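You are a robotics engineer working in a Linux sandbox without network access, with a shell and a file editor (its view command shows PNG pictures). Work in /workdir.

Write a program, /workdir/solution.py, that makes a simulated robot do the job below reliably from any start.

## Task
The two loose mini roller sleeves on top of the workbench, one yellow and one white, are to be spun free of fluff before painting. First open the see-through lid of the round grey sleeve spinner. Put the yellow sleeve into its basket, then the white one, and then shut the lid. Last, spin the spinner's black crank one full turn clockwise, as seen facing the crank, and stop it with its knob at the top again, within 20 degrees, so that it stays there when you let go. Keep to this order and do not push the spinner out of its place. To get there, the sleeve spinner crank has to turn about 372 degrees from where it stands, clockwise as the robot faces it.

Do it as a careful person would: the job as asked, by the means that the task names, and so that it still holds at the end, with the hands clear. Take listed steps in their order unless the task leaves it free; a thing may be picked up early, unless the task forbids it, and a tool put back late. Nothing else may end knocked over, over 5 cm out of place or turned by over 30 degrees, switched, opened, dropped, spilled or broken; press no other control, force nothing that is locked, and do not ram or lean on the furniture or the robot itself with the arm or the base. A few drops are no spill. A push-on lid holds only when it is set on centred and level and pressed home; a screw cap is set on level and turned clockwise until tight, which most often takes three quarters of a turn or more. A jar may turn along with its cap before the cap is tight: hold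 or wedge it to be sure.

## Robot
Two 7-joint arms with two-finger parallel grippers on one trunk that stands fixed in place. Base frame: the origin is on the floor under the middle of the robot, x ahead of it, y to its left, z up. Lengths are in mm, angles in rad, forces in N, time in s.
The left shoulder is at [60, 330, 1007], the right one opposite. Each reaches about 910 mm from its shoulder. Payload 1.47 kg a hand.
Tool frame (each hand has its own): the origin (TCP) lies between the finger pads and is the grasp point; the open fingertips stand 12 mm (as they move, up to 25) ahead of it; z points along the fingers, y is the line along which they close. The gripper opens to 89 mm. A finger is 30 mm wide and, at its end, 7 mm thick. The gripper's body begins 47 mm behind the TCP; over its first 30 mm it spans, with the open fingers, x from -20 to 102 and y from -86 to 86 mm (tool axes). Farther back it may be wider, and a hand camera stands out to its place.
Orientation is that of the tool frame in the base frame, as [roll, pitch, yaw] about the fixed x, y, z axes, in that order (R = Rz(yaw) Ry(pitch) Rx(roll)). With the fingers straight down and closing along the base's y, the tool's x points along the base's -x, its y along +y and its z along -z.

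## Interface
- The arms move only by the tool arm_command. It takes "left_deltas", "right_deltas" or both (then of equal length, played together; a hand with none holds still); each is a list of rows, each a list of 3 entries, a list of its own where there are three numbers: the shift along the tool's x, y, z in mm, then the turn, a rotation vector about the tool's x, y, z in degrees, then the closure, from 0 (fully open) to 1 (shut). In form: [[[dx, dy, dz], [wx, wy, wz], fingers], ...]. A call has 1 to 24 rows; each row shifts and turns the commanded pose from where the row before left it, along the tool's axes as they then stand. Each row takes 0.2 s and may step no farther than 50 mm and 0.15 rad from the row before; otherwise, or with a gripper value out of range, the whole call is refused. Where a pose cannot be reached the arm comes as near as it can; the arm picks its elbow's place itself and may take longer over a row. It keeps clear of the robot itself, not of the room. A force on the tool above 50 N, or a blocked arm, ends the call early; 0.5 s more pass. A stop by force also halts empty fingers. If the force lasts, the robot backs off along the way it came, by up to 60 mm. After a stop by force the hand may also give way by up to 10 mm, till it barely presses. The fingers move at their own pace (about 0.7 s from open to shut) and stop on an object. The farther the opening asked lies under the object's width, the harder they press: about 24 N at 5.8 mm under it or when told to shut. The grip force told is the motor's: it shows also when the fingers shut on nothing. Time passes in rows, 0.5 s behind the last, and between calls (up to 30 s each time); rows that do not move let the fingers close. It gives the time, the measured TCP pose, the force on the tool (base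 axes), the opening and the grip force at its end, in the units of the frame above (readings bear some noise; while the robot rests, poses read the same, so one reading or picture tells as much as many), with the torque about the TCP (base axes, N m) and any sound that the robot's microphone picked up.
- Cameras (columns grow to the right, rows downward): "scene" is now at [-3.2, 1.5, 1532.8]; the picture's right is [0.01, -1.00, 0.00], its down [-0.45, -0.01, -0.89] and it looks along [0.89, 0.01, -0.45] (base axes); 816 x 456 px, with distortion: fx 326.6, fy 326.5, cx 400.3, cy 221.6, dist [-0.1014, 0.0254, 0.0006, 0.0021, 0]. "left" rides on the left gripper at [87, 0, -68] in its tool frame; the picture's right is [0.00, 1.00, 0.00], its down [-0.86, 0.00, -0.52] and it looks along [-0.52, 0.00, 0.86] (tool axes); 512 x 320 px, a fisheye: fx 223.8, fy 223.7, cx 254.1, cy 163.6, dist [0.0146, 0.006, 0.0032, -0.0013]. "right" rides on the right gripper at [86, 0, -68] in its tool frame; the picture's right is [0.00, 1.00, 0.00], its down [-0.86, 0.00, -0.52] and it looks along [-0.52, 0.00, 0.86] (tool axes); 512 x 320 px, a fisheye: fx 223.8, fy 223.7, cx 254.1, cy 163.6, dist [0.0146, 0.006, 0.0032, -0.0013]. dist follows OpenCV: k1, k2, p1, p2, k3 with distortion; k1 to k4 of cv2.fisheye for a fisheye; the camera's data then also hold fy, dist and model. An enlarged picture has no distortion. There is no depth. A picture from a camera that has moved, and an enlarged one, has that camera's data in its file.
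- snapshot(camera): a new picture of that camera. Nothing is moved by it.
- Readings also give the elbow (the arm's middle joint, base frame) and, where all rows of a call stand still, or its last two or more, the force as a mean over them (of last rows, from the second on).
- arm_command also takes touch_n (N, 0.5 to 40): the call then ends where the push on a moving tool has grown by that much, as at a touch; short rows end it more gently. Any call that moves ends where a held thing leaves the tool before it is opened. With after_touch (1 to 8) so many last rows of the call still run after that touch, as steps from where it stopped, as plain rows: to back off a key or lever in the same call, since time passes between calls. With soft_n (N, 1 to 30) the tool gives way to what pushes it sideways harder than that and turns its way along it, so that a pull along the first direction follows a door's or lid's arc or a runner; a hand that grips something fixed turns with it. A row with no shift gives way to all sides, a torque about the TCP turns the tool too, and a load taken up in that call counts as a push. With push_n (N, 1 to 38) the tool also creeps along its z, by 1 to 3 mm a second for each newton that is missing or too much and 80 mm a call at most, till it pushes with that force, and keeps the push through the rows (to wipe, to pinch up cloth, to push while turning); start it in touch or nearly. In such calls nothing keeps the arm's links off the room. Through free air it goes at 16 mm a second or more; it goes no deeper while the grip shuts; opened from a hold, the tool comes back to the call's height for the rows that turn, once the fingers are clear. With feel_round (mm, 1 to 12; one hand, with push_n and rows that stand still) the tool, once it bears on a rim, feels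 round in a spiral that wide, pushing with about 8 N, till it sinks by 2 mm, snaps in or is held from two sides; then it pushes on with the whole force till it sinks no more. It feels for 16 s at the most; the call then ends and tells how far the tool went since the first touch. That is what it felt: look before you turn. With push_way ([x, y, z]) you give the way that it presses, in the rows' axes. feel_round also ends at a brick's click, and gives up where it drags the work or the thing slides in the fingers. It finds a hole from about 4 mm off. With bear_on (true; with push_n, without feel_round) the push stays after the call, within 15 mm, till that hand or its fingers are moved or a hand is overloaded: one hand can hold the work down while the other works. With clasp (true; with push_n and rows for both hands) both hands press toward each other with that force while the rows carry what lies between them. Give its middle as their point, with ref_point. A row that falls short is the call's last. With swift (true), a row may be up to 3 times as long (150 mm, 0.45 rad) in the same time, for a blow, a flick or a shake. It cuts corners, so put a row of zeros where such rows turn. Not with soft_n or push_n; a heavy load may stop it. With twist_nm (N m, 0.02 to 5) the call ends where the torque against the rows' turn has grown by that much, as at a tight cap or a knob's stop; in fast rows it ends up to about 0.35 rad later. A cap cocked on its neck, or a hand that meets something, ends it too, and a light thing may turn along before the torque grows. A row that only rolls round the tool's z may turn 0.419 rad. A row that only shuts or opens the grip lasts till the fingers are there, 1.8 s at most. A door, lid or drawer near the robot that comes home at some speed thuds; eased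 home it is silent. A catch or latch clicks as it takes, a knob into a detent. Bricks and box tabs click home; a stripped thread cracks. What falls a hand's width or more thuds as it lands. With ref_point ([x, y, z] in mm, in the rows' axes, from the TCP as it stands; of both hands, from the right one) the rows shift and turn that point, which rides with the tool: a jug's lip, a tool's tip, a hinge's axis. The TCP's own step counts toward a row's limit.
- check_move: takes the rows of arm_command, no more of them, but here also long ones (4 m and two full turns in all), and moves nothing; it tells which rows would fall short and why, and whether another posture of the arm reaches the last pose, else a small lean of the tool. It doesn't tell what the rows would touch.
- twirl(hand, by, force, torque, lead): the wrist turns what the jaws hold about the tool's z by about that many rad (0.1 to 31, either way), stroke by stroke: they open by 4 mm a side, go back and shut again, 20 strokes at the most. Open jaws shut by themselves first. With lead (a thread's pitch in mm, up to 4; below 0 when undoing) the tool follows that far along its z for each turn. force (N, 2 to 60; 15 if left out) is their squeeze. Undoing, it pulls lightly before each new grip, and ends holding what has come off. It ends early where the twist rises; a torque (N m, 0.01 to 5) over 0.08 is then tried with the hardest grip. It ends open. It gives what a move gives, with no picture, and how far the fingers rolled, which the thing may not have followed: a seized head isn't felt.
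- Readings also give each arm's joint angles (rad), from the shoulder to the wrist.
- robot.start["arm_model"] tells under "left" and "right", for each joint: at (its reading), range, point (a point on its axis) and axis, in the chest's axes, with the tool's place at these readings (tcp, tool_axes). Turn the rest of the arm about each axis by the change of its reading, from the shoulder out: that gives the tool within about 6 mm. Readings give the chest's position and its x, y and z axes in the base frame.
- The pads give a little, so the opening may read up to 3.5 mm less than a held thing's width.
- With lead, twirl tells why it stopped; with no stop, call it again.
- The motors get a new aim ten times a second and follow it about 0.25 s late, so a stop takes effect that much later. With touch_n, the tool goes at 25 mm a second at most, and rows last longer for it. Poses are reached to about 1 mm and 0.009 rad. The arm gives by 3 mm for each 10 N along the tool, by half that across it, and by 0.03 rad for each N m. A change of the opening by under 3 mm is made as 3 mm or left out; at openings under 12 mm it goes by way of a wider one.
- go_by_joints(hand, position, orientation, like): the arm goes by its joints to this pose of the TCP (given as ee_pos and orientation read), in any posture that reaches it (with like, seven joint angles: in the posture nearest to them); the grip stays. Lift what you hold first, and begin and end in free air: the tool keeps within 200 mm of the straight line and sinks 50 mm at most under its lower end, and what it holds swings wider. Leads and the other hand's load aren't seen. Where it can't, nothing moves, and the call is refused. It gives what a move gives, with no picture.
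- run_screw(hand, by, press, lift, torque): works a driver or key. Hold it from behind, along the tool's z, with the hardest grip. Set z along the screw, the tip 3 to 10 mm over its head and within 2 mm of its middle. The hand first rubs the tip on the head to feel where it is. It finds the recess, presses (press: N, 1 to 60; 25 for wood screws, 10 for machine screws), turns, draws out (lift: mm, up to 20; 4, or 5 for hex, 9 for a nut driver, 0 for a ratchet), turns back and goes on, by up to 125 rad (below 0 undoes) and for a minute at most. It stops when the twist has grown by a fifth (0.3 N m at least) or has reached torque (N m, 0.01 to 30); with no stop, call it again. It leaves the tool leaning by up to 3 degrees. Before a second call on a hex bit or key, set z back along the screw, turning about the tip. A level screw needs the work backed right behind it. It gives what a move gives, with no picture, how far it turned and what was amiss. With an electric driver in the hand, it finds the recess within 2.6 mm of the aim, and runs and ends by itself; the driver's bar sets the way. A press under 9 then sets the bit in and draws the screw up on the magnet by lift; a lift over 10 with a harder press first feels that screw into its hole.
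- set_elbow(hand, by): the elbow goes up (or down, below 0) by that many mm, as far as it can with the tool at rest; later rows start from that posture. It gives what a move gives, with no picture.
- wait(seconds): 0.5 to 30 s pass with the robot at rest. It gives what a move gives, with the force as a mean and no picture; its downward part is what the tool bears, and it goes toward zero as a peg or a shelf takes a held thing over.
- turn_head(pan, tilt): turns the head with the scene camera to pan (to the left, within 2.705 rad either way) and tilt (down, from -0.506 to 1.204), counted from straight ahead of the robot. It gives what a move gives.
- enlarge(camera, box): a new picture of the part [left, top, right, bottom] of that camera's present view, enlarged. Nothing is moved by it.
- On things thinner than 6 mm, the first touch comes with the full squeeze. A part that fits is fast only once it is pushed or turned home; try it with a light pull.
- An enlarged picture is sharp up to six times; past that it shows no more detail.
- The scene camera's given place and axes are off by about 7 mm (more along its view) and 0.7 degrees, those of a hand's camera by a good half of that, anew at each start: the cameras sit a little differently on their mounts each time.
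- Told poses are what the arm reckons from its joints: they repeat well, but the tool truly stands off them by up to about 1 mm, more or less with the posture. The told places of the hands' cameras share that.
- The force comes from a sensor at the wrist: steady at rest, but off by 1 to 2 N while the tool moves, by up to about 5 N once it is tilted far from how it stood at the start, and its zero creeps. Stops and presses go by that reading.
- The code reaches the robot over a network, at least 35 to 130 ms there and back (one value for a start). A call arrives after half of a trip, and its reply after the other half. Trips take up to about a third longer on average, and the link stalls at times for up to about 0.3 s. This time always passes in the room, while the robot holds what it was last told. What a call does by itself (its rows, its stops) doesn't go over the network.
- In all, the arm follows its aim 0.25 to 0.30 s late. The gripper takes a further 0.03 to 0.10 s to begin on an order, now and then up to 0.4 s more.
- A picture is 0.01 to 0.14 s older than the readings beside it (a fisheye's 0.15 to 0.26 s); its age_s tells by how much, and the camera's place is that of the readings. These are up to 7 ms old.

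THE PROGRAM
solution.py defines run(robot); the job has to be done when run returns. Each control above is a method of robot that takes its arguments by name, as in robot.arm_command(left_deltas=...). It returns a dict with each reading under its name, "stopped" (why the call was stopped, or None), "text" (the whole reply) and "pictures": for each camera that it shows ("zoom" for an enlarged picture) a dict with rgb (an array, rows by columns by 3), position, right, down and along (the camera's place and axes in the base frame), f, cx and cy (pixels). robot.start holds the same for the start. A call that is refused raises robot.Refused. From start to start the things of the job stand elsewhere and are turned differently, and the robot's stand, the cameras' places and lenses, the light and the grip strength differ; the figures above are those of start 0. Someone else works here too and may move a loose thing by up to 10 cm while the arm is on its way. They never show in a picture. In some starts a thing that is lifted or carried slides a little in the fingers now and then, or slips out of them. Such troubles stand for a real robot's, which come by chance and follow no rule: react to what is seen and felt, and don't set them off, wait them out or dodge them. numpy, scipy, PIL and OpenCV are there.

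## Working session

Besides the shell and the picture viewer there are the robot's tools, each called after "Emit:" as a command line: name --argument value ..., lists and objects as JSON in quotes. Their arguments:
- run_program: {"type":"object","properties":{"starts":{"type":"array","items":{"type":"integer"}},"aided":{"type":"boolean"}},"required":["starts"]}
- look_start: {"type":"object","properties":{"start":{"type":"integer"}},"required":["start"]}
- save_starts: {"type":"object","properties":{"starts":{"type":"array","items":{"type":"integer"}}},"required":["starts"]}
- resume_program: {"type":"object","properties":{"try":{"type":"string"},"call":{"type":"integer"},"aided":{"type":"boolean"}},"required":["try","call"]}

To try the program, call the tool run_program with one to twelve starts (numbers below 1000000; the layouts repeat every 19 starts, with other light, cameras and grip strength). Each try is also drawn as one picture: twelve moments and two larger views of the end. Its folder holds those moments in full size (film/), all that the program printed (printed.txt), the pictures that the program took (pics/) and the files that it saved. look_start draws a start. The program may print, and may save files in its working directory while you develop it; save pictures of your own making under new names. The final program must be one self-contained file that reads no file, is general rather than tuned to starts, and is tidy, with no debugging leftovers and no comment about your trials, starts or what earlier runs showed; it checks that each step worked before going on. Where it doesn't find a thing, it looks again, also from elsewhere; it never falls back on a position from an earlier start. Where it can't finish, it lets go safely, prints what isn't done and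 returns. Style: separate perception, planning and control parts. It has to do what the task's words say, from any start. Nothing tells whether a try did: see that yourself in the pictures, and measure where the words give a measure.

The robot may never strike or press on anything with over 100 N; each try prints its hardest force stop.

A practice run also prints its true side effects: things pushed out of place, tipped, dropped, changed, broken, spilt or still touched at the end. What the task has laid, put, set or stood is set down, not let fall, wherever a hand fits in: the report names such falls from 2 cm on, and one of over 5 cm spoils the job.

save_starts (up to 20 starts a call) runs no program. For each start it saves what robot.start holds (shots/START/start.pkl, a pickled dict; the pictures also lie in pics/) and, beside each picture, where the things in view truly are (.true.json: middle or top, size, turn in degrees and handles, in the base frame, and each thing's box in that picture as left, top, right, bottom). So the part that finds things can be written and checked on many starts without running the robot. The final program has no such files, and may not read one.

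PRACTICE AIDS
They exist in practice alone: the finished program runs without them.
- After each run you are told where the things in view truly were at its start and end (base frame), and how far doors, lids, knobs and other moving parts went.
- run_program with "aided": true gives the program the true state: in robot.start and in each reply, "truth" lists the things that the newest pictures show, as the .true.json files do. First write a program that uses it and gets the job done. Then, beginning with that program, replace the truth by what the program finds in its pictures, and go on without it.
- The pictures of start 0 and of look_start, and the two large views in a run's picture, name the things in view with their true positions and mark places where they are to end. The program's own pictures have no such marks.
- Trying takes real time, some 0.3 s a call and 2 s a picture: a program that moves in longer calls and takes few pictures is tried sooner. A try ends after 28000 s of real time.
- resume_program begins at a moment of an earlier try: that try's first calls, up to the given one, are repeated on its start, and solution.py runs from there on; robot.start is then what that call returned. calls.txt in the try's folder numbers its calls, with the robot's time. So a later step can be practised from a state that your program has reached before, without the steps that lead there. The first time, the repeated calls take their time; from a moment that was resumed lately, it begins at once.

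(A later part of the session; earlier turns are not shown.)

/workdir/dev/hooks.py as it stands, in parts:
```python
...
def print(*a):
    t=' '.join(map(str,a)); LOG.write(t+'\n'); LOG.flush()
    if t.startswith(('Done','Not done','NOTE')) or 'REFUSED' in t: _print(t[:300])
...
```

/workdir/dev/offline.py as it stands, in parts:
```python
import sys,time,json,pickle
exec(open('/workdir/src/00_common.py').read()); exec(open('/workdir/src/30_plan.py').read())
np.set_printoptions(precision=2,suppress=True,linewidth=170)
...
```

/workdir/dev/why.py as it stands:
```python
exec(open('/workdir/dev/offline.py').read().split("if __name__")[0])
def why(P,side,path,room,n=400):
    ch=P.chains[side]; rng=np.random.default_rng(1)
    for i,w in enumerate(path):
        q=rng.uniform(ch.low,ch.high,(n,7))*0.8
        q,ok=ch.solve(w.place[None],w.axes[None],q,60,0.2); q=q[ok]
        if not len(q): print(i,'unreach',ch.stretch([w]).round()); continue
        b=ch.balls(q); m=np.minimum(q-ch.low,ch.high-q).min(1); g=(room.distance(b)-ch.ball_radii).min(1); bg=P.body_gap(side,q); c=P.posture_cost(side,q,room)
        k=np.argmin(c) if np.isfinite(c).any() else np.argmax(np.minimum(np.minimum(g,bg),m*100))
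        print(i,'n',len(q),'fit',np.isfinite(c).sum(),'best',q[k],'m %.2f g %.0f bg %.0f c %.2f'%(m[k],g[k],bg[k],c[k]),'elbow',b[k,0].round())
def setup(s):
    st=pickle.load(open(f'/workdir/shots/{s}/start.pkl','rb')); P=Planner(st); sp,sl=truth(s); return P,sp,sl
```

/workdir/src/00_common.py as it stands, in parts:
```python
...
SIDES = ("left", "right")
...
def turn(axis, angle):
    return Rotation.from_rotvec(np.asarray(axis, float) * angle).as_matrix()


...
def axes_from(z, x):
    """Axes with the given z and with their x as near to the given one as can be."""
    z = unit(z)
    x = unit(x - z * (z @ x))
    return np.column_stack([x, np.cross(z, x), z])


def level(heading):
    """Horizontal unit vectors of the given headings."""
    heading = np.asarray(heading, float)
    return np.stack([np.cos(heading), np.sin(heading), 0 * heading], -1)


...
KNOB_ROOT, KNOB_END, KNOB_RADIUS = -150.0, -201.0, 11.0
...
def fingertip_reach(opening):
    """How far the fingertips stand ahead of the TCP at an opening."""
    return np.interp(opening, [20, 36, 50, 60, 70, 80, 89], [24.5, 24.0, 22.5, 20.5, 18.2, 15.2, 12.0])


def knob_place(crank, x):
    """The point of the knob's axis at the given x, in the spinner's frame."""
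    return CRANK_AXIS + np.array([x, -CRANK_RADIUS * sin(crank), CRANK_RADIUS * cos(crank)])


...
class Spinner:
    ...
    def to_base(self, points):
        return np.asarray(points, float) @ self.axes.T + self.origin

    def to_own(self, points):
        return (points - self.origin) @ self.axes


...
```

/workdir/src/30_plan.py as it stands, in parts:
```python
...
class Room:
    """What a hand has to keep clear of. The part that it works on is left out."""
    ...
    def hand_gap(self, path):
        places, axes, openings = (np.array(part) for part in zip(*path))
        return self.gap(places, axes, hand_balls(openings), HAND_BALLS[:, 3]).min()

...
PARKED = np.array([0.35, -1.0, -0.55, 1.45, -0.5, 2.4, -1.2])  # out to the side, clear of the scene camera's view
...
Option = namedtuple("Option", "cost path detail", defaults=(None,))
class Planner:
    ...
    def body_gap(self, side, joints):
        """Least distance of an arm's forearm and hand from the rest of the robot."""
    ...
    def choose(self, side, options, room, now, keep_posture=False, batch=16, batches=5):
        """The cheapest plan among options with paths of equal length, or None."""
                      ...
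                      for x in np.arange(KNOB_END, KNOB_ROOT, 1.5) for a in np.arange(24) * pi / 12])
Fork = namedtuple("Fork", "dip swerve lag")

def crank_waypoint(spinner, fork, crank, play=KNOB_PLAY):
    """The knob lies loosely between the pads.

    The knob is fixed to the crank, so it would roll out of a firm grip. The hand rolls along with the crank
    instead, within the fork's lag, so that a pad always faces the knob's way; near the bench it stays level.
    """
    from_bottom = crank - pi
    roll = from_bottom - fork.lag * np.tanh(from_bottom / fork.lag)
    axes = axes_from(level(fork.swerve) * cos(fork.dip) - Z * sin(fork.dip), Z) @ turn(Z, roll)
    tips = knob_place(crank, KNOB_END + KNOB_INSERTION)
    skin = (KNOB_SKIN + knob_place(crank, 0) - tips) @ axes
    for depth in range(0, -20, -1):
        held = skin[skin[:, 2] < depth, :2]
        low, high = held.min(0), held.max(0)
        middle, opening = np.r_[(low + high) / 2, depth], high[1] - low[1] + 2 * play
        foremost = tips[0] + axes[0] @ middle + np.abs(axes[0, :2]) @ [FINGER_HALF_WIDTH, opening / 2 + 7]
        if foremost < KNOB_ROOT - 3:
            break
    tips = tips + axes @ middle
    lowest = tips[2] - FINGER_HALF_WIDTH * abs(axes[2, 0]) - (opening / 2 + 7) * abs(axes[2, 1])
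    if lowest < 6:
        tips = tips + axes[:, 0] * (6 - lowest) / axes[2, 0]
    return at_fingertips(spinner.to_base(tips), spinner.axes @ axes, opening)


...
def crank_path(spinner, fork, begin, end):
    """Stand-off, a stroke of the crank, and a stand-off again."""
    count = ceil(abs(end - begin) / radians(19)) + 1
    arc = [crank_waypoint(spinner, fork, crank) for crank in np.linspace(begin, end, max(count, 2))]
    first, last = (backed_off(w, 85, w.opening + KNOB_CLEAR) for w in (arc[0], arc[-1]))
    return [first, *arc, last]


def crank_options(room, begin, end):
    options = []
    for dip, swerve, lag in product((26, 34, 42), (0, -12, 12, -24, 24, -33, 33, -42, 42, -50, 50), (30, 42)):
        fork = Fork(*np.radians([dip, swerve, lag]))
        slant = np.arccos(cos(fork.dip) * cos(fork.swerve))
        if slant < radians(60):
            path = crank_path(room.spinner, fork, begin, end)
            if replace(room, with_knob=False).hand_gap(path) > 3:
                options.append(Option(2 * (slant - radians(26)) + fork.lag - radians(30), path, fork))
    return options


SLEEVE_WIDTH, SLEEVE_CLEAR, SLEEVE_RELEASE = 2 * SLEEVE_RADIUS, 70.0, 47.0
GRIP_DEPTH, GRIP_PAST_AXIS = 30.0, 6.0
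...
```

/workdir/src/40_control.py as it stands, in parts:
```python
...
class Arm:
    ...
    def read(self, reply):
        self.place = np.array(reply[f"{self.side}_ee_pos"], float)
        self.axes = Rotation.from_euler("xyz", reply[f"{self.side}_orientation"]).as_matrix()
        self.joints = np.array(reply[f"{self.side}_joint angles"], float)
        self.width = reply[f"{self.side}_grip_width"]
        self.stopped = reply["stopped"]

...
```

Emit:
run_program --starts '[9,11,12,15,13]' --aided true

```text
start 9: the program ran to its end; ended at 351 s after 239 calls; force stops 0; side effects: none; picture: runs/016_start9/film.png
truly, at the start (base frame, mm): sleeve spinner lid middle [690.0, -39.0, 1112.0], turned to -0.0 degrees (shut 0.0, open 100.0); new mini sleeve middle [550.0, 395.0, 930.0], turned 12.0 degrees; new mini sleeve middle [689.0, 451.0, 930.0], turned 54.0 degrees; sleeve spinner crank middle [531.0, -22.0, 993.0], turned to 168.0 degrees (shut 0.0, open 360.0)
truly, at the end (base frame, mm): sleeve spinner lid middle [690.0, -39.0, 1112.0], turned to -0.0 degrees (shut 0.0, open 100.0); new mini sleeve middle [720.0, -43.0, 1027.0], turned 22.0 degrees; new mini sleeve middle [675.0, -61.0, 1027.0], turned 54.0 degrees; sleeve spinner crank middle [531.0, -27.0, 993.0], turned to 535.8 degrees (shut 0.0, open 360.0)
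truly, parts that move: sleeve spinner lid turns from 0 (shut) to 100 (open) degrees: -0 at the start, -0 to 96.1 on the way, -0 at the end; sleeve spinner crank turns from 0 (shut) to 360 (open) degrees: 168 at the start, 167.9 to 535.8 on the way, 535.8 at the end; sleeve spinner basket turns from 0 (shut) to 360 (open) degrees: 1008 at the start, 1007.2 to 3214.7 on the way, 3214.7 at the end; sleeve spinner basket turns from 0 (shut) to 360 (open) degrees: 1008 at the start, 1007.2 to 1008 on the way, 1007.2 at the end; batten frame left screw turns from 0 (shut) to 1440 (open) degrees: -0 at the start, -0 to -0 on the way, -0 at the end; batten frame left screw shank slides from 0 (shut) to 12 (open) mm: 0 at the start, 0 to 0 on the way, 0 at the end; batten frame right screw turns from 0 (shut) to 1440 (open) degrees: -0 at the start, -0 to -0 on the way, -0 at the end; batten frame right screw shank slides from 0 (shut) to 12 (open) mm: 0 at the start, 0 to 0 on the way, 0 at the end
59 go_by_joints go_to_posture<travel<<genexpr><move<go_to_start<gts REFUSED it found no way there; nothing moved
Done: both sleeves are in the spinner, its lid is shut and its crank has gone round once.

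start 11: the program ran to its end; ended at 345 s after 243 calls; force stops 0; side effects: none; picture: runs/016_start11/film.png
truly, at the start (base frame, mm): sleeve spinner lid middle [640.0, -39.0, 1112.0], turned to -0.0 degrees (shut 0.0, open 100.0); new mini sleeve middle [553.0, 413.0, 930.0], turned -19.0 degrees; new mini sleeve middle [761.0, 270.0, 930.0], turned 107.0 degrees; sleeve spinner crank middle [481.0, -22.0, 993.0], turned to 168.0 degrees (shut 0.0, open 360.0)
truly, at the end (base frame, mm): sleeve spinner lid middle [640.0, -39.0, 1112.0], turned to -0.0 degrees (shut 0.0, open 100.0); new mini sleeve middle [665.0, -33.0, 1027.0], turned 9.0 degrees; new mini sleeve middle [619.0, -61.0, 1027.0], turned 139.0 degrees; sleeve spinner crank middle [481.0, -30.0, 993.0], turned to 540.1 degrees (shut 0.0, open 360.0)
truly, parts that move: sleeve spinner lid turns from 0 (shut) to 100 (open) degrees: -0 at the start, -0 to 96.5 on the way, -0 at the end; sleeve spinner crank turns from 0 (shut) to 360 (open) degrees: 168 at the start, 167.9 to 540.1 on the way, 540.1 at the end; sleeve spinner basket turns from 0 (shut) to 360 (open) degrees: 1008 at the start, 1007.6 to 3240.9 on the way, 3240.9 at the end; sleeve spinner basket turns from 0 (shut) to 360 (open) degrees: 1008 at the start, 1007.4 to 2150.9 on the way, 2150.9 at the end; batten frame left screw turns from 0 (shut) to 1440 (open) degrees: -0 at the start, -0 to -0 on the way, -0 at the end; batten frame left screw shank slides from 0 (shut) to 12 (open) mm: 0 at the start, 0 to 0 on the way, 0 at the end; batten frame right screw turns from 0 (shut) to 1440 (open) degrees: -0 at the start, -0 to -0 on the way, -0 at the end; batten frame right screw shank slides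 from 0 (shut) to 12 (open) mm: 0 at the start, 0 to 0 on the way, 0 at the end
61 go_by_joints go_to_posture<travel<<genexpr><move<go_to_start<gts REFUSED it found no way there; nothing moved
Done: both sleeves are in the spinner, its lid is shut and its crank has gone round once.

start 12: the program ran to its end; ended at 328 s after 232 calls; force stops 0; side effects: none; picture: runs/016_start12/film.png
truly, at the start (base frame, mm): sleeve spinner lid middle [640.0, -139.0, 1112.0], turned to -0.0 degrees (shut 0.0, open 100.0); new mini sleeve middle [768.0, 243.0, 930.0], turned 106.0 degrees; new mini sleeve middle [667.0, 60.0, 930.0], turned -176.0 degrees; sleeve spinner crank middle [481.0, -122.0, 993.0], turned to 168.0 degrees (shut 0.0, open 360.0); sleeve spinner basket middle [640.0, -150.0, 1014.0], turned to 1008.0 degrees (shut 0.0, open 360.0)
truly, at the end (base frame, mm): sleeve spinner lid middle [640.0, -139.0, 1112.0], turned to -0.0 degrees (shut 0.0, open 100.0); new mini sleeve middle [666.0, -151.0, 1027.0], turned 114.0 degrees; new mini sleeve middle [615.0, -149.0, 1027.0], turned -158.0 degrees; sleeve spinner crank middle [481.0, -127.0, 993.0], turned to 535.2 degrees (shut 0.0, open 360.0)
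truly, parts that move: sleeve spinner lid turns from 0 (shut) to 100 (open) degrees: -0 at the start, -0 to 96.4 on the way, -0 at the end; sleeve spinner crank turns from 0 (shut) to 360 (open) degrees: 168 at the start, 167.9 to 535.2 on the way, 535.2 at the end; sleeve spinner basket turns from 0 (shut) to 360 (open) degrees: 1008 at the start, 1007.6 to 3211.3 on the way, 3211.3 at the end; sleeve spinner basket turns from 0 (shut) to 360 (open) degrees: 1008 at the start, 1007.6 to 1008 on the way, 1007.6 at the end; cordless driver direction switch slides from 0 (shut) to 14 (open) mm: 0 at the start, 0 to 0 on the way, 0 at the end; heat gun switch slides from 0 (shut) to 14 (open) mm: 0 at the start, 0 to 0 on the way, 0 at the end; batten frame left screw turns from 0 (shut) to 1440 (open) degrees: -0 at the start, -0 to -0 on the way, -0 at the end; batten frame right screw turns from 0 (shut) to 1440 (open) degrees: -0 at the start, -0 to -0 on the way, -0 at the end
Done: both sleeves are in the spinner, its lid is shut and its crank has gone round once.

start 15: the program ran to its end; ended at 327 s after 243 calls; force stops 0; side effects: none; picture: runs/016_start15/film.png
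truly, at the start (base frame, mm): sleeve spinner lid middle [640.0, -139.0, 1112.0], turned to -0.0 degrees (shut 0.0, open 100.0); new mini sleeve middle [470.0, 46.0, 930.0], turned -177.0 degrees; new mini sleeve middle [763.0, 144.0, 930.0], turned -97.0 degrees; sleeve spinner crank middle [481.0, -122.0, 993.0], turned to 168.0 degrees (shut 0.0, open 360.0); sleeve spinner basket middle [640.0, -150.0, 1014.0], turned to 1008.0 degrees (shut 0.0, open 360.0)
truly, at the end (base frame, mm): sleeve spinner lid middle [640.0, -139.0, 1112.0], turned to -0.0 degrees (shut 0.0, open 100.0); new mini sleeve middle [644.0, -124.0, 1027.0], turned -131.0 degrees; new mini sleeve middle [619.0, -160.0, 1027.0], turned -41.0 degrees; sleeve spinner crank middle [481.0, -130.0, 993.0], turned to 539.9 degrees (shut 0.0, open 360.0)
truly, parts that move: sleeve spinner lid turns from 0 (shut) to 100 (open) degrees: -0 at the start, -0 to 96.1 on the way, -0 at the end; sleeve spinner crank turns from 0 (shut) to 360 (open) degrees: 168 at the start, 167.9 to 539.9 on the way, 539.9 at the end; sleeve spinner basket turns from 0 (shut) to 360 (open) degrees: 1008 at the start, 1007.4 to 3239.3 on the way, 3239.3 at the end; sleeve spinner basket turns from 0 (shut) to 360 (open) degrees: 1008 at the start, 1007.4 to 1008 on the way, 1007.4 at the end; batten frame left screw turns from 0 (shut) to 1440 (open) degrees: -0 at the start, -0 to -0 on the way, -0 at the end; heat gun switch slides from 0 (shut) to 14 (open) mm: 0 at the start, 0 to 0 on the way, 0 at the end; batten frame right screw turns from 0 (shut) to 1440 (open) degrees: -0 at the start, -0 to -0 on the way, -0 at the end; batten frame right screw shank slides from 0 (shut) to 12 (open) mm: 0 at the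 start, 0 to 0 on the way, 0 at the end
Done: both sleeves are in the spinner, its lid is shut and its crank has gone round once.

start 13: the program ran to its end; ended at 475 s after 325 calls; force stops 0; side effects: none; picture: runs/016_start13/film.png
truly, at the start (base frame, mm): sleeve spinner lid middle [354.0, -551.0, 1112.0], turned to -0.0 degrees (shut 0.0, open 100.0); new mini sleeve middle [657.0, -402.0, 930.0], turned 135.0 degrees; sleeve spinner basket top [346.0, -559.0, 977.0], turned 63.0 degrees; new mini sleeve middle [385.0, -281.0, 930.0], turned -93.0 degrees; sleeve spinner crank middle [254.0, -427.0, 993.0], turned to 168.0 degrees (shut 0.0, open 360.0); sleeve spinner basket middle [346.0, -559.0, 1014.0], turned to 1008.0 degrees (shut 0.0, open 360.0); sleeve spinner middle [350.0, -555.0, 994.0], turned 135.0 degrees
truly, at the end (base frame, mm): sleeve spinner lid middle [354.0, -551.0, 1112.0], turned to -0.0 degrees (shut 0.0, open 100.0); new mini sleeve middle [373.0, -552.0, 1027.0], turned 153.0 degrees; sleeve spinner basket top [346.0, -559.0, 977.0], turned 116.0 degrees; new mini sleeve middle [322.0, -568.0, 1027.0], turned -84.0 degrees; sleeve spinner crank middle [250.0, -431.0, 993.0], turned to 536.8 degrees (shut 0.0, open 360.0); sleeve spinner basket middle [346.0, -559.0, 1014.0], turned to 3220.6 degrees (shut 0.0, open 360.0); sleeve spinner middle [350.0, -555.0, 994.0], turned 135.0 degrees
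truly, parts that move: sleeve spinner lid turns from 0 (shut) to 100 (open) degrees: -0 at the start, -0 to 96.2 on the way, -0 at the end; sleeve spinner crank turns from 0 (shut) to 360 (open) degrees: 168 at the start, 167.9 to 536.8 on the way, 536.8 at the end; sleeve spinner basket turns from 0 (shut) to 360 (open) degrees: 1008 at the start, 1007.6 to 3220.6 on the way, 3220.6 at the end; sleeve spinner basket turns from 0 (shut) to 360 (open) degrees: 1008 at the start, 1007.4 to 3220.6 on the way, 3220.6 at the end; heat gun switch slides from 0 (shut) to 14 (open) mm: 0 at the start, 0 to 0 on the way, 0 at the end; batten frame left screw turns from 0 (shut) to 1440 (open) degrees: -0 at the start, -0 to -0 on the way, -0 at the end; batten frame right screw turns from 0 (shut) to 1440 (open) degrees: -0 at the start, -0 to -0 on the way, -0 at the end; batten frame right screw shank slides from 0 (shut) to 12 (open) mm: 0 at the start, 0 to 0 on the way, 0 at the end
12 go_by_joints go_to_posture<travel<<genexpr><move<go_to_start<gts REFUSED it found no way there; nothing moved
Done: both sleeves are in the spinner, its lid is shut and its crank has gone round once.
```

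```bash
cd /workdir && grep -n -E "PLAN|ARRIVED|check_move|STOPPED" runs/016_start13/log.txt | tail -22 | cut -c1-250; grep -h -c PLAN runs/01[56]_*/log.txt | tr '\n' ' '; grep -h LOAD runs/01[56]_*/log.txt | awk '{print}' | sort | uniq | wc -l; python3 - <<'E'
import glob,re,numpy as np
for f in sorted(glob.glob('/workdir/runs/01[56]_*/log.txt')):
    for l in open(f):
        if l.startswith('LOAD'):
            v=[np.array(x.split(),float) for x in re.findall(r'\[(.*?)\]',l)]
            if np.linalg.norm(v[0]-v[1])>3.5: print(f[14:-8],l.strip())
E
```

```text
154:PLAN right 0.9 (10, array([0.99, 0.15, 0.  ]), 70.0) [ 0.31 -0.72 -0.12  2.41 -0.09  1.28  0.09] [ 0.31 -0.64 -0.14  2.63 -0.11  0.98  0.09]
163:ARRIVED dq=0.02 balls=6
176:PLAN right 0.25 (array([ 324., -545.,  977.]), array([-34.,   0.,   0.]), 7) [-1.19 -0.51  0.29  1.74  0.2   1.72 -0.28] [-1.16 -0.66  0.31  2.22  0.25  1.39 -0.32]
185:ARRIVED dq=0.08 balls=14
196:168 t=222.3 cpu=19 arm_command follow<set_down<put_in r p=[325.4, -545.2, 1071.2] F=[-0.4, -0.5, 0.3] w=20.0 q=[-1.09 -0.65  0.29  2.33  0.23  1.27 -0.29] STOPPED stopped in row 17 (right hand): the force on the tool changed by as much as was ask
214:PLAN right 0.57 [20. 20.] [ 0.06 -1.27 -0.3   1.99 -0.83  1.19  0.42] [-0.1  -0.53  0.4   2.66 -1.51  1.31  0.61]
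226:ARRIVED dq=0.05 balls=16
228:198 t=None cpu=21 check_move can_follow<carry_lid<swing_lid every row is in reach
233:203 t=274.8 cpu=21 arm_command follow<carry_lid<swing_lid r p=[440.4, -441.2, 1111.5] F=[-3.0, -0.1, -0.1] w=20.0 q=[-0.15 -0.52  0.45  2.67 -1.51  1.3   0.6 ] STOPPED stopped in row 6 (right hand): the force on the tool changed by as much as was
246:PLAN left 2.44 [ 34. -50.  30.] [0.8  0.23 0.52 1.87 0.99 0.26 1.56] [ 0.69  0.84  0.68  1.72 -0.5  -0.14 -0.16]
252:ARRIVED dq=0.00 balls=1
254:222 t=None cpu=23 check_move can_follow<stroke<turn_crank every row is in reach
275:PLAN left 1.92 [ 34. -50.  30.] [ 0.4   0.65  0.89  1.99 -0.57 -0.15 -0.1 ] [ 0.36  1.06  1.3   1.55 -1.33  0.39 -2.29]
286:ARRIVED dq=0.02 balls=2
288:254 t=None cpu=31 check_move can_follow<stroke<turn_crank every row is in reach
307:PLAN left 2.06 [ 34. -42.  30.] [ 0.52  0.52  0.9   2.09  0.34 -0.27 -0.78] [ 0.67  0.67  0.73  1.62 -0.86  0.07 -2.24]
316:ARRIVED dq=0.11 balls=10
318:282 t=None cpu=34 check_move can_follow<stroke<turn_crank every row is in reach
321:285 t=413.3 cpu=34 arm_command follow<stroke<turn_crank l p=[262.1, -358.2, 965.5] F=[-1.1, 1.8, -1.7] w=46.0 q=[ 0.63  0.6   0.67  1.87 -0.35 -0.12 -1.25] STOPPED stopped in row 16 (left hand): the force on the tool changed by as much as was ask
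336:PLAN left 2.1 [ 26. -42.  30.] [ 0.3   0.99  1.36  2.07  0.64 -0.62 -1.46] [ 0.85  0.61  0.53  1.76 -0.28 -0.24 -2.71]
343:ARRIVED dq=0.01 balls=2
345:307 t=None cpu=37 check_move can_follow<stroke<turn_crank every row is in reach
22 14 14 14 14 14 14 16 14 14 60
015_start4 LOAD expected [-12.48   0.    40.74] true [-17.41   1.57  43.68] tilt 24 expected 30
015_start4 LOAD expected [-12.48   0.    40.74] true [-20.21   1.24  47.01] tilt 6 expected 0
```

```bash
cd /workdir && sed -n '255,350p' runs/016_start13/log.txt | grep -v go_by | cut -c1-220
```

```text
223 t=302.7 cpu=23 arm_command follow<stroke<turn_crank l p=[242.4, -389.8, 1020.4] F=[-0.4, 0.1, -0.4] w=72.0 q=[0.96 0.5  0.45 1.65 0.83 0.16 1.67]
224 t=304.1 cpu=23 arm_command follow<grip<stroke<turn_crank l p=[242.6, -389.7, 1020.4] F=[-0.2, 0.2, -0.2] w=50.0 q=[0.96 0.5  0.45 1.65 0.83 0.16 1.67]
225 t=309.9 cpu=23 arm_command follow<stroke<turn_crank l p=[200.6, -438.4, 944.5] F=[0.7, 1.8, 0.0] w=40.4 q=[ 0.9   0.81  0.6   1.58 -0.13 -0.06  0.24]
226 t=312.7 cpu=23 arm_command follow<stroke<turn_crank l p=[220.2, -408.7, 913.3] F=[-0.2, 0.5, -0.5] w=46.4 q=[ 0.75  0.84  0.65  1.68 -0.46 -0.14 -0.14]
227 t=315.2 cpu=23 arm_command follow<stroke<turn_crank l p=[233.8, -398.3, 911.1] F=[-0.1, 0.0, -0.2] w=46.4 q=[ 0.71  0.83  0.66  1.71 -0.49 -0.15 -0.16]
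228 t=316.3 cpu=23 wait rest<stroke<turn_crank
229 t=317.5 cpu=23 arm_command follow<grip<stroke<turn_crank l p=[233.7, -398.3, 911.1] F=[-0.1, 0.1, -0.4] w=70.4 q=[ 0.71  0.84  0.67  1.71 -0.49 -0.15 -0.16]
230 t=319.0 cpu=23 arm_command follow<back_off<stroke<turn_crank l p=[238.5, -327.6, 958.7] F=[-0.4, 0.1, 0.0] w=70.4 q=[ 0.4   0.64  0.89  2.   -0.53 -0.15 -0.14]
231 t=None cpu=23 snapshot view<track_from_hand<spinner_as_planned<stroke<turn_crank lid-0.0 sl[374, -559, 1027]t0 sl[320, -561, 1027]t0 crank354.1 sp[350, -555, 994]y135.0
232 t=320.9 cpu=24 arm_command follow<glide<move<park<overlook<turn_crank l p=[240.1, -210.7, 982.0] F=[0.4, -0.3, -0.3] w=70.4 q=[-0.29  0.53  1.39  2.4  -0.67 -0.17 -0.1 ]
240 t=337.4 cpu=26 wait track_from_head<overlook<turn_crank
241 t=None cpu=26 snapshot view<track_from_head<overlook<turn_crank lid-0.0 sl[374, -559, 1027]t0 sl[320, -561, 1027]t0 crank354.1 sp[350, -555, 994]y135.0
242 t=None cpu=26 enlarge view<track_from_head<overlook<turn_crank lid-0.0 sl[374, -559, 1027]t0 sl[320, -561, 1027]t0 crank354.1 sp[350, -555, 994]y135.0
PLAN left 1.92 [ 34. -50.  30.] [ 0.4   0.65  0.89  1.99 -0.57 -0.15 -0.1 ] [ 0.36  1.06  1.3   1.55 -1.33  0.39 -2.29]
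251 t=354.6 cpu=31 arm_command follow<glide<move<go_to_start<gts<stroke l p=[235.6, -330.7, 959.2] F=[0.0, 0.2, -0.2] w=70.4 q=[ 0.39  0.65  0.9   1.99 -0.56 -0.14 -0.12]
252 t=355.5 cpu=31 arm_command follow<go_to_start<gts<stroke<turn_crank l p=[235.5, -331.4, 959.0] F=[0.0, 0.1, -0.6] w=70.4 q=[ 0.4   0.65  0.89  1.99 -0.56 -0.14 -0.12]
ARRIVED dq=0.02 balls=2
253 t=None cpu=31 snapshot view<track_from_hand<spinner_as_planned<stroke<turn_crank lid-0.0 sl[374, -559, 1027]t0 sl[320, -561, 1027]t0 crank354.1 sp[350, -555, 994]y135.0
254 t=None cpu=31 check_move can_follow<stroke<turn_crank every row is in reach
255 t=359.9 cpu=31 arm_command follow<stroke<turn_crank l p=[229.2, -401.0, 910.9] F=[-0.1, 0.0, -0.3] w=70.4 q=[ 0.71  0.84  0.67  1.7  -0.51 -0.14 -0.14]
256 t=361.1 cpu=31 arm_command follow<grip<stroke<turn_crank l p=[229.2, -401.0, 910.9] F=[0.0, 0.0, -0.4] w=48.4 q=[ 0.71  0.84  0.67  1.7  -0.51 -0.14 -0.14]
257 t=367.6 cpu=31 arm_command follow<stroke<turn_crank l p=[267.4, -373.5, 998.7] F=[0.0, 0.0, 0.1] w=35.2 q=[ 0.29  0.97  1.19  1.66 -1.15  0.23 -1.52]
258 t=370.2 cpu=31 arm_command follow<stroke<turn_crank l p=[248.6, -392.2, 1019.1] F=[0.1, -0.1, -0.1] w=36.8 q=[ 0.34  1.02  1.26  1.58 -1.22  0.33 -2.04]
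259 t=372.6 cpu=31 arm_command follow<stroke<turn_crank l p=[234.6, -401.5, 1020.5] F=[-0.2, 0.2, -0.1] w=42.8 q=[ 0.37  1.03  1.27  1.55 -1.31  0.36 -2.28]
260 t=373.6 cpu=31 wait rest<stroke<turn_crank
261 t=375.1 cpu=31 arm_command follow<grip<stroke<turn_crank l p=[234.5, -401.4, 1020.5] F=[-0.1, 0.1, -0.3] w=65.6 q=[ 0.37  1.03  1.27  1.55 -1.31  0.36 -2.28]
262 t=376.6 cpu=31 arm_command follow<back_off<stroke<turn_crank l p=[239.9, -331.2, 1067.8] F=[-0.1, -0.2, -0.3] w=65.6 q=[ 0.08  0.91  1.45  1.81 -1.22  0.37 -2.29]
263 t=None cpu=31 snapshot view<track_from_hand<spinner_as_planned<stroke<turn_crank lid-0.0 sl[326, -541, 1027]t0 sl[368, -574, 1027]t0 crank377.6 sp[350, -555, 994]y135.0
264 t=379.1 cpu=31 arm_command follow<glide<move<park<overlook<turn_crank l p=[238.6, -266.4, 1113.6] F=[0.1, 0.4, -0.1] w=65.6 q=[-0.22  0.9   1.72  2.   -1.14  0.45 -2.33]
270 t=388.9 cpu=32 wait track_from_head<overlook<turn_crank
271 t=None cpu=32 snapshot view<track_from_head<overlook<turn_crank lid-0.0 sl[326, -541, 1027]t0 sl[368, -574, 1027]t0 crank377.6 sp[350, -555, 994]y135.0
272 t=None cpu=32 enlarge view<track_from_head<overlook<turn_crank lid-0.0 sl[326, -541, 1027]t0 sl[368, -574, 1027]t0 crank377.6 sp[350, -555, 994]y135.0
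PLAN left 2.06 [ 34. -42.  30.] [ 0.52  0.52  0.9   2.09  0.34 -0.27 -0.78] [ 0.67  0.67  0.73  1.62 -0.86  0.07 -2.24]
279 t=402.8 cpu=34 arm_command follow<glide<move<go_to_start<gts<stroke l p=[239.5, -318.5, 959.6] F=[0.0, 0.1, -0.1] w=65.6 q=[ 0.54  0.51  0.85  2.09  0.23 -0.27 -0.67]
280 t=403.6 cpu=34 arm_command follow<go_to_start<gts<stroke<turn_crank l p=[239.9, -317.4, 959.4] F=[-0.1, 0.1, -0.1] w=69.6 q=[ 0.53  0.51  0.86  2.1   0.23 -0.27 -0.67]
ARRIVED dq=0.11 balls=10
281 t=None cpu=34 snapshot view<track_from_hand<spinner_as_planned<stroke<turn_crank lid-0.0 sl[326, -541, 1027]t0 sl[368, -574, 1027]t0 crank377.6 sp[350, -555, 994]y135.0
282 t=None cpu=34 check_move can_follow<stroke<turn_crank every row is in reach
283 t=408.0 cpu=34 arm_command follow<stroke<turn_crank l p=[242.7, -388.4, 911.6] F=[-0.1, 0.1, 0.1] w=69.6 q=[ 0.84  0.74  0.61  1.79  0.25 -0.25 -0.7 ]
284 t=409.2 cpu=34 arm_command follow<grip<stroke<turn_crank l p=[242.3, -388.3, 911.8] F=[-0.2, 0.3, 0.0] w=47.6 q=[ 0.84  0.74  0.61  1.79  0.25 -0.25 -0.7 ]
285 t=413.3 cpu=34 arm_command follow<stroke<turn_crank l p=[262.1, -358.2, 965.5] F=[-1.1, 1.8, -1.7] w=46.0 q=[ 0.63  0.6   0.67  1.87 -0.35 -0.12 -1.25] STOPPED stopped in row 16 (left hand): the force on the tool cha
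286 t=414.4 cpu=34 wait rest<stroke<turn_crank
287 t=415.6 cpu=34 arm_command follow<grip<stroke<turn_crank l p=[262.7, -359.6, 966.9] F=[-0.1, 0.3, 0.0] w=68.4 q=[ 0.64  0.6   0.67  1.87 -0.35 -0.12 -1.25]
288 t=417.2 cpu=34 arm_command follow<back_off<stroke<turn_crank l p=[259.2, -289.4, 1014.5] F=[0.2, 0.1, 0.0] w=68.4 q=[ 0.17  0.43  1.08  2.12 -0.38 -0.09 -1.24]
289 t=None cpu=34 snapshot view<track_from_hand<spinner_as_planned<stroke<turn_crank lid-0.0 sl[320, -555, 1027]t0 sl[373, -560, 1027]t0 crank382.9 sp[350, -555, 994]y135.0
290 t=418.8 cpu=34 arm_command follow<glide<move<park<overlook<turn_crank l p=[259.1, -211.2, 1030.2] F=[-0.5, 0.1, -0.1] w=68.4 q=[-0.48  0.43  1.63  2.37 -0.48 -0.07 -1.22]
297 t=430.7 cpu=36 wait track_from_head<overlook<turn_crank
298 t=None cpu=36 snapshot view<track_from_head<overlook<turn_crank lid-0.0 sl[343, -532, 1027]t0 sl[353, -584, 1027]t0 crank370.6 sp[350, -555, 994]y135.0
299 t=None cpu=36 enlarge view<track_from_head<overlook<turn_crank lid-0.0 sl[343, -532, 1027]t0 sl[353, -584, 1027]t0 crank370.6 sp[350, -555, 994]y135.0
PLAN left 2.1 [ 26. -42.  30.] [ 0.3   0.99  1.36  2.07  0.64 -0.62 -1.46] [ 0.85  0.61  0.53  1.76 -0.28 -0.24 -2.71]
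304 t=441.9 cpu=37 arm_command follow<glide<move<go_to_start<gts<stroke l p=[235.6, -318.0, 946.2] F=[0.1, 0.1, -0.1] w=68.4 q=[ 0.3   0.99  1.36  2.07  0.65 -0.62 -1.46]
305 t=443.0 cpu=37 arm_command follow<go_to_start<gts<stroke<turn_crank l p=[234.8, -318.5, 948.3] F=[-0.1, 0.2, 0.2] w=68.4 q=[ 0.3   0.98  1.36  2.07  0.65 -0.63 -1.46]
ARRIVED dq=0.01 balls=2
306 t=None cpu=37 snapshot view<track_from_hand<spinner_as_planned<stroke<turn_crank lid-0.0 sl[343, -532, 1027]t0 sl[353, -584, 1027]t0 crank370.6 sp[350, -555, 994]y135.0
307 t=None cpu=37 check_move can_follow<stroke<turn_crank every row is in reach
308 t=447.4 cpu=37 arm_command follow<stroke<turn_crank l p=[237.8, -394.3, 908.5] F=[0.0, 0.2, 0.2] w=68.4 q=[ 0.58  1.1   1.18  1.72  0.64 -0.53 -1.51]
309 t=448.6 cpu=37 arm_command follow<grip<stroke<turn_crank l p=[237.8, -394.3, 908.6] F=[-0.2, 0.2, 0.0] w=47.2 q=[ 0.58  1.1   1.18  1.72  0.64 -0.53 -1.51]
310 t=454.7 cpu=37 arm_command follow<stroke<turn_crank l p=[256.7, -378.0, 1006.6] F=[-0.3, -0.3, 0.3] w=29.6 q=[ 0.66  0.62  0.72  1.86 -0.13 -0.28 -2.29]
311 t=456.1 cpu=37 arm_command follow<stroke<turn_crank l p=[244.6, -390.5, 1016.4] F=[-1.2, -2.3, 0.7] w=33.2 q=[ 0.75  0.61  0.61  1.81 -0.27 -0.26 -2.44]
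312 t=458.5 cpu=37 arm_command follow<stroke<turn_crank l p=[231.8, -403.0, 1016.8] F=[-0.3, 0.0, 0.0] w=42.0 q=[ 0.86  0.6   0.49  1.75 -0.39 -0.24 -2.58]
```

```bash
cd /workdir && cat > /tmp/a.py <<'E'
exec(open('/workdir/dev/why.py').read())
sp=Spinner(np.array([0,0,880.]),0)
core=np.array([[x,0,0] for x in np.arange(KNOB_END+2,KNOB_ROOT,1.)])
solid=np.array([[x,r*cos(a),r*sin(a)] for x in np.arange(KNOB_END,KNOB_ROOT,2.) for r in (0,4,8,11) for a in np.arange(12)*pi/6])
def metrics(fork,c):
    w=crank_waypoint(sp,fork,c); tip=fingertip_reach(w.opening); out=[]
    for sg in (-1,1):
        first=None; deep=0
        for d in np.radians(np.arange(0,70,1.)):
            P=(sp.to_base(solid+knob_place(c+sg*d,0))-w.place)@w.axes
            inside=(np.abs(P[:,1])>w.opening/2)&(np.abs(P[:,1])<w.opening/2+7)&(np.abs(P[:,0])<15)&(P[:,2]<tip)&(P[:,2]>tip-45)
            if inside.any():
                if first is None: first=round(np.degrees(d))
                Q=P[inside]; deep=max(deep,min(15-Q[:,0].min(),Q[:,0].max()+15,tip-Q[:,2].min()))
        out.append((first,round(deep)))
    return round(w.opening),out
for f in ([26,0,30],[34,-12,30],[26,-42,30],[34,-42,30],[34,-50,30],[42,-42,30]):
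    print(f)
    for c in range(0,361,30): print('  ',c,metrics(Fork(*np.radians(f)),radians(c)),end='' if c%120!=90 else '\n')
    print()
E
python3 /tmp/a.py
```

```text
[26, 0, 30]
   0 (35, [(4, 24), (4, 26)])   30 (40, [(4, 20), (4, 23)])   60 (42, [(3, 16), (4, 20)])   90 (40, [(4, 14), (4, 21)])
   120 (35, [(4, 19), (4, 24)])   150 (30, [(4, 26), (4, 28)])   180 (28, [(4, 30), (4, 30)])   210 (30, [(4, 28), (4, 26)])
   240 (35, [(4, 24), (4, 19)])   270 (40, [(4, 21), (4, 14)])   300 (42, [(4, 20), (3, 16)])   330 (40, [(4, 23), (4, 20)])
   360 (35, [(4, 26), (4, 24)])
[34, -12, 30]
   0 (43, [(5, 18), (4, 24)])   30 (46, [(4, 15), (5, 19)])   60 (46, [(4, 13), (5, 17)])   90 (40, [(4, 12), (5, 20)])
   120 (31, [(4, 26), (4, 26)])   150 (32, [(4, 28), (4, 30)])   180 (35, [(4, 30), (4, 30)])   210 (37, [(4, 26), (4, 25)])
   240 (43, [(5, 21), (4, 13)])   270 (46, [(5, 18), (4, 16)])   300 (46, [(5, 22), (4, 19)])   330 (40, [(4, 27), (4, 23)])
   360 (31, [(4, 30), (4, 28)])
[26, -42, 30]
   0 (50, [(3, 12), (7, 7)])   30 (46, [(4, 9), (7, 10)])   60 (39, [(5, 12), (6, 17)])   90 (30, [(5, 30), (5, 24)])
   120 (42, [(5, 25), (5, 25)])   150 (46, [(5, 19), (3, 25)])   180 (47, [(5, 15), (3, 29)])   210 (47, [(5, 9), (2, 17)])
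   240 (50, [(6, 8), (3, 18)])   270 (46, [(5, 16), (3, 22)])   300 (39, [(4, 26), (4, 23)])   330 (30, [(4, 30), (4, 24)])
   360 (42, [(4, 30), (5, 15)])
[34, -42, 30]
   0 (50, [(4, 10), (7, 4)])   30 (47, [(3, 8), (8, 5)])   60 (42, [(6, 6), (6, 12)])   90 (29, [(5, 30), (5, 20)])
   120 (40, [(5, 26), (5, 21)])   150 (47, [(5, 18), (4, 24)])   180 (47, [(5, 15), (4, 29)])   210 (47, [(5, 8), (3, 17)])
   240 (50, [(6, 3), (3, 17)])   270 (47, [(5, 10), (3, 21)])   300 (42, [(4, 23), (3, 22)])   330 (29, [(4, 30), (4, 24)])
   360 (40, [(4, 30), (4, 16)])
[34, -50, 30]
   0 (49, [(3, 9), (None, 0)])   30 (48, [(4, 6), (11, 1)])   60 (41, [(6, 6), (8, 10)])   90 (30, [(6, 30), (5, 15)])
   120 (43, [(5, 24), (5, 18)])   150 (48, [(5, 15), (4, 22)])   180 (48, [(5, 9), (2, 28)])   210 (49, [(9, 2), (2, 17)])
   240 (49, [(None, 0), (2, 19)])   270 (48, [(5, 9), (3, 22)])   300 (41, [(4, 22), (4, 20)])   330 (30, [(4, 29), (5, 20)])
   360 (44, [(4, 30), (5, 13)])
[42, -42, 30]
   0 (49, [(4, 10), (11, 0)])   30 (48, [(4, 7), (None, 0)])   60 (44, [(5, 5), (7, 8)])   90 (31, [(5, 30), (6, 14)])
   120 (39, [(5, 28), (6, 17)])   150 (45, [(5, 19), (4, 22)])   180 (46, [(5, 14), (3, 29)])   210 (48, [(5, 7), (3, 18)])
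   240 (49, [(None, 0), (3, 18)])   270 (48, [(5, 5), (3, 22)])   300 (44, [(4, 17), (3, 22)])   330 (31, [(4, 26), (4, 21)])
   360 (39, [(4, 30), (4, 17)])
```

```bash
cd /workdir && python3 - <<'E'
s=open('src/30_plan.py').read()
s=s.replace('Fork = namedtuple("Fork", "dip swerve lag")','Fork = namedtuple("Fork", "dip low_swerve high_swerve lag")')
s=s.replace("""    axes = axes_from(level(fork.swerve) * cos(fork.dip)""","""    swerve = np.interp(abs(from_bottom), [pi / 3, 5 * pi / 6], [fork.low_swerve, fork.high_swerve])
    axes = axes_from(level(swerve) * cos(fork.dip)""")
i=s.index('def crank_options'); j=s.index('SLEEVE_WIDTH, SLEEVE_CLEAR')
s=s[:i]+'''def knob_overlap(spinner, waypoint):
    """How far the shorter-reaching finger lies along the knob."""
    tips = spinner.to_own(waypoint.place + waypoint.axes[:, 2] * fingertip_reach(waypoint.opening))
    return tips[0] - abs(spinner.axes[:, 0] @ waypoint.axes[:, 1]) * waypoint.opening / 2 - KNOB_END


def crank_options(room, begin, end):
    swerves = [(0, 0)] + [(side * low, side * high) for side in (-1, 1) for low, high in
                          ((12, 12), (24, 24), (33, 33), (42, 42), (50, 50), (24, 42), (33, 50), (50, 33))]
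    options = []
    for dip, swerve, lag in product((26, 34, 42), swerves, (30, 42)):
        fork = Fork(*np.radians([dip, *swerve, lag]))
        path = crank_path(room.spinner, fork, begin, end)
        overlap = min(knob_overlap(room.spinner, waypoint) for waypoint in path[1:-1])
        if overlap > 2 and replace(room, with_knob=False).hand_gap(path) > 3:
            options.append(Option((max(24 - overlap, 0) / 14) ** 2 + fork.lag - radians(30), path, fork))
    return options


'''+s[j:]
open('src/30_plan.py','w').write(s)
E
cat > /tmp/b.py <<'E'
exec(open('/workdir/dev/why.py').read())
for s in (13,0,2,18):
  P,sp,sl=setup(s)
  for b,e in ((-12,180),(180,360)):
    room=Room(replace(sp,crank=radians(b))); t=time.time(); O=crank_options(room,radians(b),radians(e)); print(s,b,e,len(O),round(time.time()-t,1))
    R=[]
    for o in O:
      for side in SIDES:
        if s==13 or o.cost<0.5:
          p=P.choose(side,[o],room,PARKED)
          if p: R.append((round(p.cost,2),side,np.degrees(o.detail).round().tolist(),round(min(knob_overlap(sp,w) for w in o.path[1:-1])),P.body_gap(side,p.joints).min().round()))
    for r in sorted(R)[:7 if s==13 else 2]: print('   ',r)
E
python3 /tmp/b.py
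```

```text
13 -12 180 56 0.2
13 180 360 58 0.2
    (np.float64(3.33), 'left', [26.0, -42.0, -42.0, 30.0], 4, np.float64(8.0))
    (np.float64(3.33), 'left', [34.0, -33.0, -50.0, 30.0], 5, np.float64(8.0))
    (np.float64(3.58), 'left', [26.0, -42.0, -42.0, 42.0], 5, np.float64(5.0))
    (np.float64(3.8), 'left', [34.0, -33.0, -50.0, 42.0], 4, np.float64(9.0))
    (np.float64(3.83), 'right', [26.0, -33.0, -50.0, 42.0], 7, np.float64(18.0))
    (np.float64(4.46), 'right', [42.0, -33.0, -33.0, 30.0], 2, np.float64(8.0))
0 -12 180 56 0.3
    (np.float64(0.77), 'right', [26.0, 0.0, 0.0, 30.0], 20, np.float64(38.0))
    (np.float64(0.82), 'right', [34.0, 0.0, 0.0, 30.0], 15, np.float64(59.0))
0 180 360 58 0.2
    (np.float64(0.94), 'left', [34.0, -12.0, -12.0, 30.0], 14, np.float64(53.0))
    (np.float64(0.95), 'left', [26.0, -24.0, -24.0, 30.0], 15, np.float64(57.0))
2 -12 180 56 0.2
    (np.float64(0.46), 'right', [26.0, -12.0, -12.0, 30.0], 19, np.float64(75.0))
    (np.float64(0.68), 'right', [26.0, -12.0, -12.0, 42.0], 19, np.float64(75.0))
2 180 360 58 0.2
    (np.float64(0.52), 'left', [26.0, 0.0, 0.0, 30.0], 20, np.float64(53.0))
    (np.float64(0.57), 'left', [26.0, 12.0, 12.0, 30.0], 19, np.float64(56.0))
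18 -12 180 56 0.2
    (np.float64(0.48), 'right', [26.0, -12.0, -12.0, 30.0], 19, np.float64(61.0))
    (np.float64(0.58), 'right', [26.0, 0.0, 0.0, 30.0], 20, np.float64(106.0))
18 180 360 58 0.2
    (np.float64(0.55), 'left', [26.0, 12.0, 12.0, 30.0], 19, np.float64(87.0))
    (np.float64(0.76), 'left', [26.0, 12.0, 12.0, 42.0], 19, np.float64(88.0))
```

```bash
cd /workdir && python3 - <<'E'
s=open('src/30_plan.py').read()
s=s.replace('Fork = namedtuple("Fork", "dip low_swerve high_swerve lag")','Fork = namedtuple("Fork", "dip swerve sway lag")')
s=s.replace("""    swerve = np.interp(abs(from_bottom), [pi / 3, 5 * pi / 6], [fork.low_swerve, fork.high_swerve])
    axes = axes_from(level(swerve) * cos(fork.dip) - Z * sin(fork.dip), Z) @ turn(Z, roll)
""","""    along = level(fork.swerve - fork.sway * sin(crank)) * cos(fork.dip) - Z * sin(fork.dip)
    axes = axes_from(along, Z) @ turn(Z, roll)
""")
i=s.index('def knob_overlap'); j=s.index('SLEEVE_WIDTH, SLEEVE_CLEAR')
s=s[:i]+'''def knob_overlap(spinner, waypoint, way):
    """How far the finger that pushes the knob along a way, given in the spinner's frame, lies along the knob."""
    across = spinner.axes.T @ waypoint.axes[:, 1]
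    tips = spinner.to_own(waypoint.place + waypoint.axes[:, 2] * fingertip_reach(waypoint.opening))
    return tips[0] - np.sign(across @ way) * across[0] * waypoint.opening / 2 - KNOB_END


def crank_options(room, begin, end):
    options = []
    for angles in product((26, 34, 42), (0, -12, 12, -24, 24, -34, 34, -42, 42, -50, 50), (0, 12, 20), (30, 42)):
        fork = Fork(*np.radians(angles))
        path = crank_path(room.spinner, fork, begin, end)
        overlap = np.inf
        for waypoint, crank in zip(path[1:-1], np.linspace(begin, end, len(path) - 2)):
            way = np.sign(end - begin) * np.array([0, -cos(crank), -sin(crank)])
            if way[2] > -0.4:
                overlap = min(overlap, knob_overlap(room.spinner, waypoint, way))
            else:
                overlap = min(overlap, knob_overlap(room.spinner, waypoint, -way) + 8)
        if overlap > 0 and replace(room, with_knob=False).hand_gap(path) > 3:
            options.append(Option((max(24 - overlap, 0) / 14) ** 2 + fork.lag + fork.sway - radians(30), path, fork))
    return options


'''+s[j:]
open('src/30_plan.py','w').write(s)
E
cat > /tmp/b.py <<'E'
exec(open('/workdir/dev/why.py').read())
for s in (13,0,2,18):
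  P,sp,sl=setup(s)
  for b,e in ((-12,180),(180,360)):
    room=Room(replace(sp,crank=radians(b))); t=time.time(); O=crank_options(room,radians(b),radians(e)); print(s,b,e,len(O),round(time.time()-t,1))
    R=[]
    for k,o in enumerate(sorted(O,key=lambda o:o.cost)):
      for side in SIDES:
        if s==13 or k<12:
          p=P.choose(side,[o],room,PARKED)
          if p: R.append((round(float(p.cost),2),k,side,np.degrees(o.detail).round().tolist(),round(float(o.cost),2),float(P.body_gap(side,p.joints).min().round())))
    for r in sorted(R)[:7 if s==13 else 2]: print('   ',r)
E
python3 /tmp/b.py
```

```text
13 -12 180 182 0.5
    (3.48, 160, 'left', [26.0, -42.0, 12.0, 30.0], 2.16, 15.0)
    (3.73, 166, 'left', [26.0, -42.0, 12.0, 42.0], 2.43, 17.0)
    (3.98, 173, 'left', [42.0, -42.0, 12.0, 30.0], 2.74, 16.0)
    (4.1, 171, 'left', [26.0, -42.0, 20.0, 30.0], 2.72, 24.0)
    (4.18, 178, 'left', [42.0, -42.0, 12.0, 42.0], 2.99, 17.0)
    (4.23, 175, 'left', [34.0, -50.0, 0.0, 30.0], 2.9, 10.0)
    (4.26, 172, 'left', [34.0, -42.0, 12.0, 42.0], 2.73, 17.0)
13 180 360 160 0.5
    (3.31, 104, 'left', [26.0, -42.0, 0.0, 30.0], 1.94, 6.0)
    (3.81, 146, 'left', [26.0, -50.0, 0.0, 30.0], 2.88, 34.0)
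    (3.87, 116, 'left', [26.0, -42.0, 0.0, 42.0], 2.11, 6.0)
    (3.89, 89, 'right', [26.0, -42.0, 20.0, 30.0], 1.73, 7.0)
    (3.94, 135, 'left', [34.0, -42.0, 0.0, 30.0], 2.59, 15.0)
    (4.09, 139, 'left', [34.0, -42.0, 0.0, 42.0], 2.71, 7.0)
    (4.14, 147, 'left', [26.0, -50.0, 12.0, 30.0], 2.9, 12.0)
0 -12 180 182 0.5
    (0.32, 6, 'right', [34.0, -12.0, 0.0, 30.0], 0.02, 53.0)
    (0.43, 3, 'right', [34.0, 0.0, 0.0, 30.0], 0.0, 58.0)
0 180 360 160 0.5
    (0.85, 7, 'left', [26.0, -24.0, 12.0, 30.0], 0.35, 57.0)
    (0.95, 11, 'left', [26.0, -24.0, 20.0, 30.0], 0.43, 57.0)
2 -12 180 182 0.5
    (0.32, 1, 'right', [26.0, -12.0, 0.0, 30.0], 0.0, 78.0)
    (0.32, 6, 'right', [34.0, -12.0, 0.0, 30.0], 0.02, 89.0)
2 180 360 160 0.5
    (0.52, 0, 'left', [26.0, 0.0, 0.0, 30.0], 0.07, 53.0)
    (0.56, 2, 'left', [26.0, 12.0, 0.0, 30.0], 0.14, 51.0)
18 -12 180 182 0.5
    (0.33, 6, 'right', [34.0, -12.0, 0.0, 30.0], 0.02, 75.0)
    (0.34, 1, 'right', [26.0, -12.0, 0.0, 30.0], 0.0, 63.0)
18 180 360 160 0.5
    (0.55, 2, 'left', [26.0, 12.0, 0.0, 30.0], 0.14, 88.0)
    (0.73, 5, 'left', [26.0, 0.0, 12.0, 30.0], 0.31, 87.0)
```

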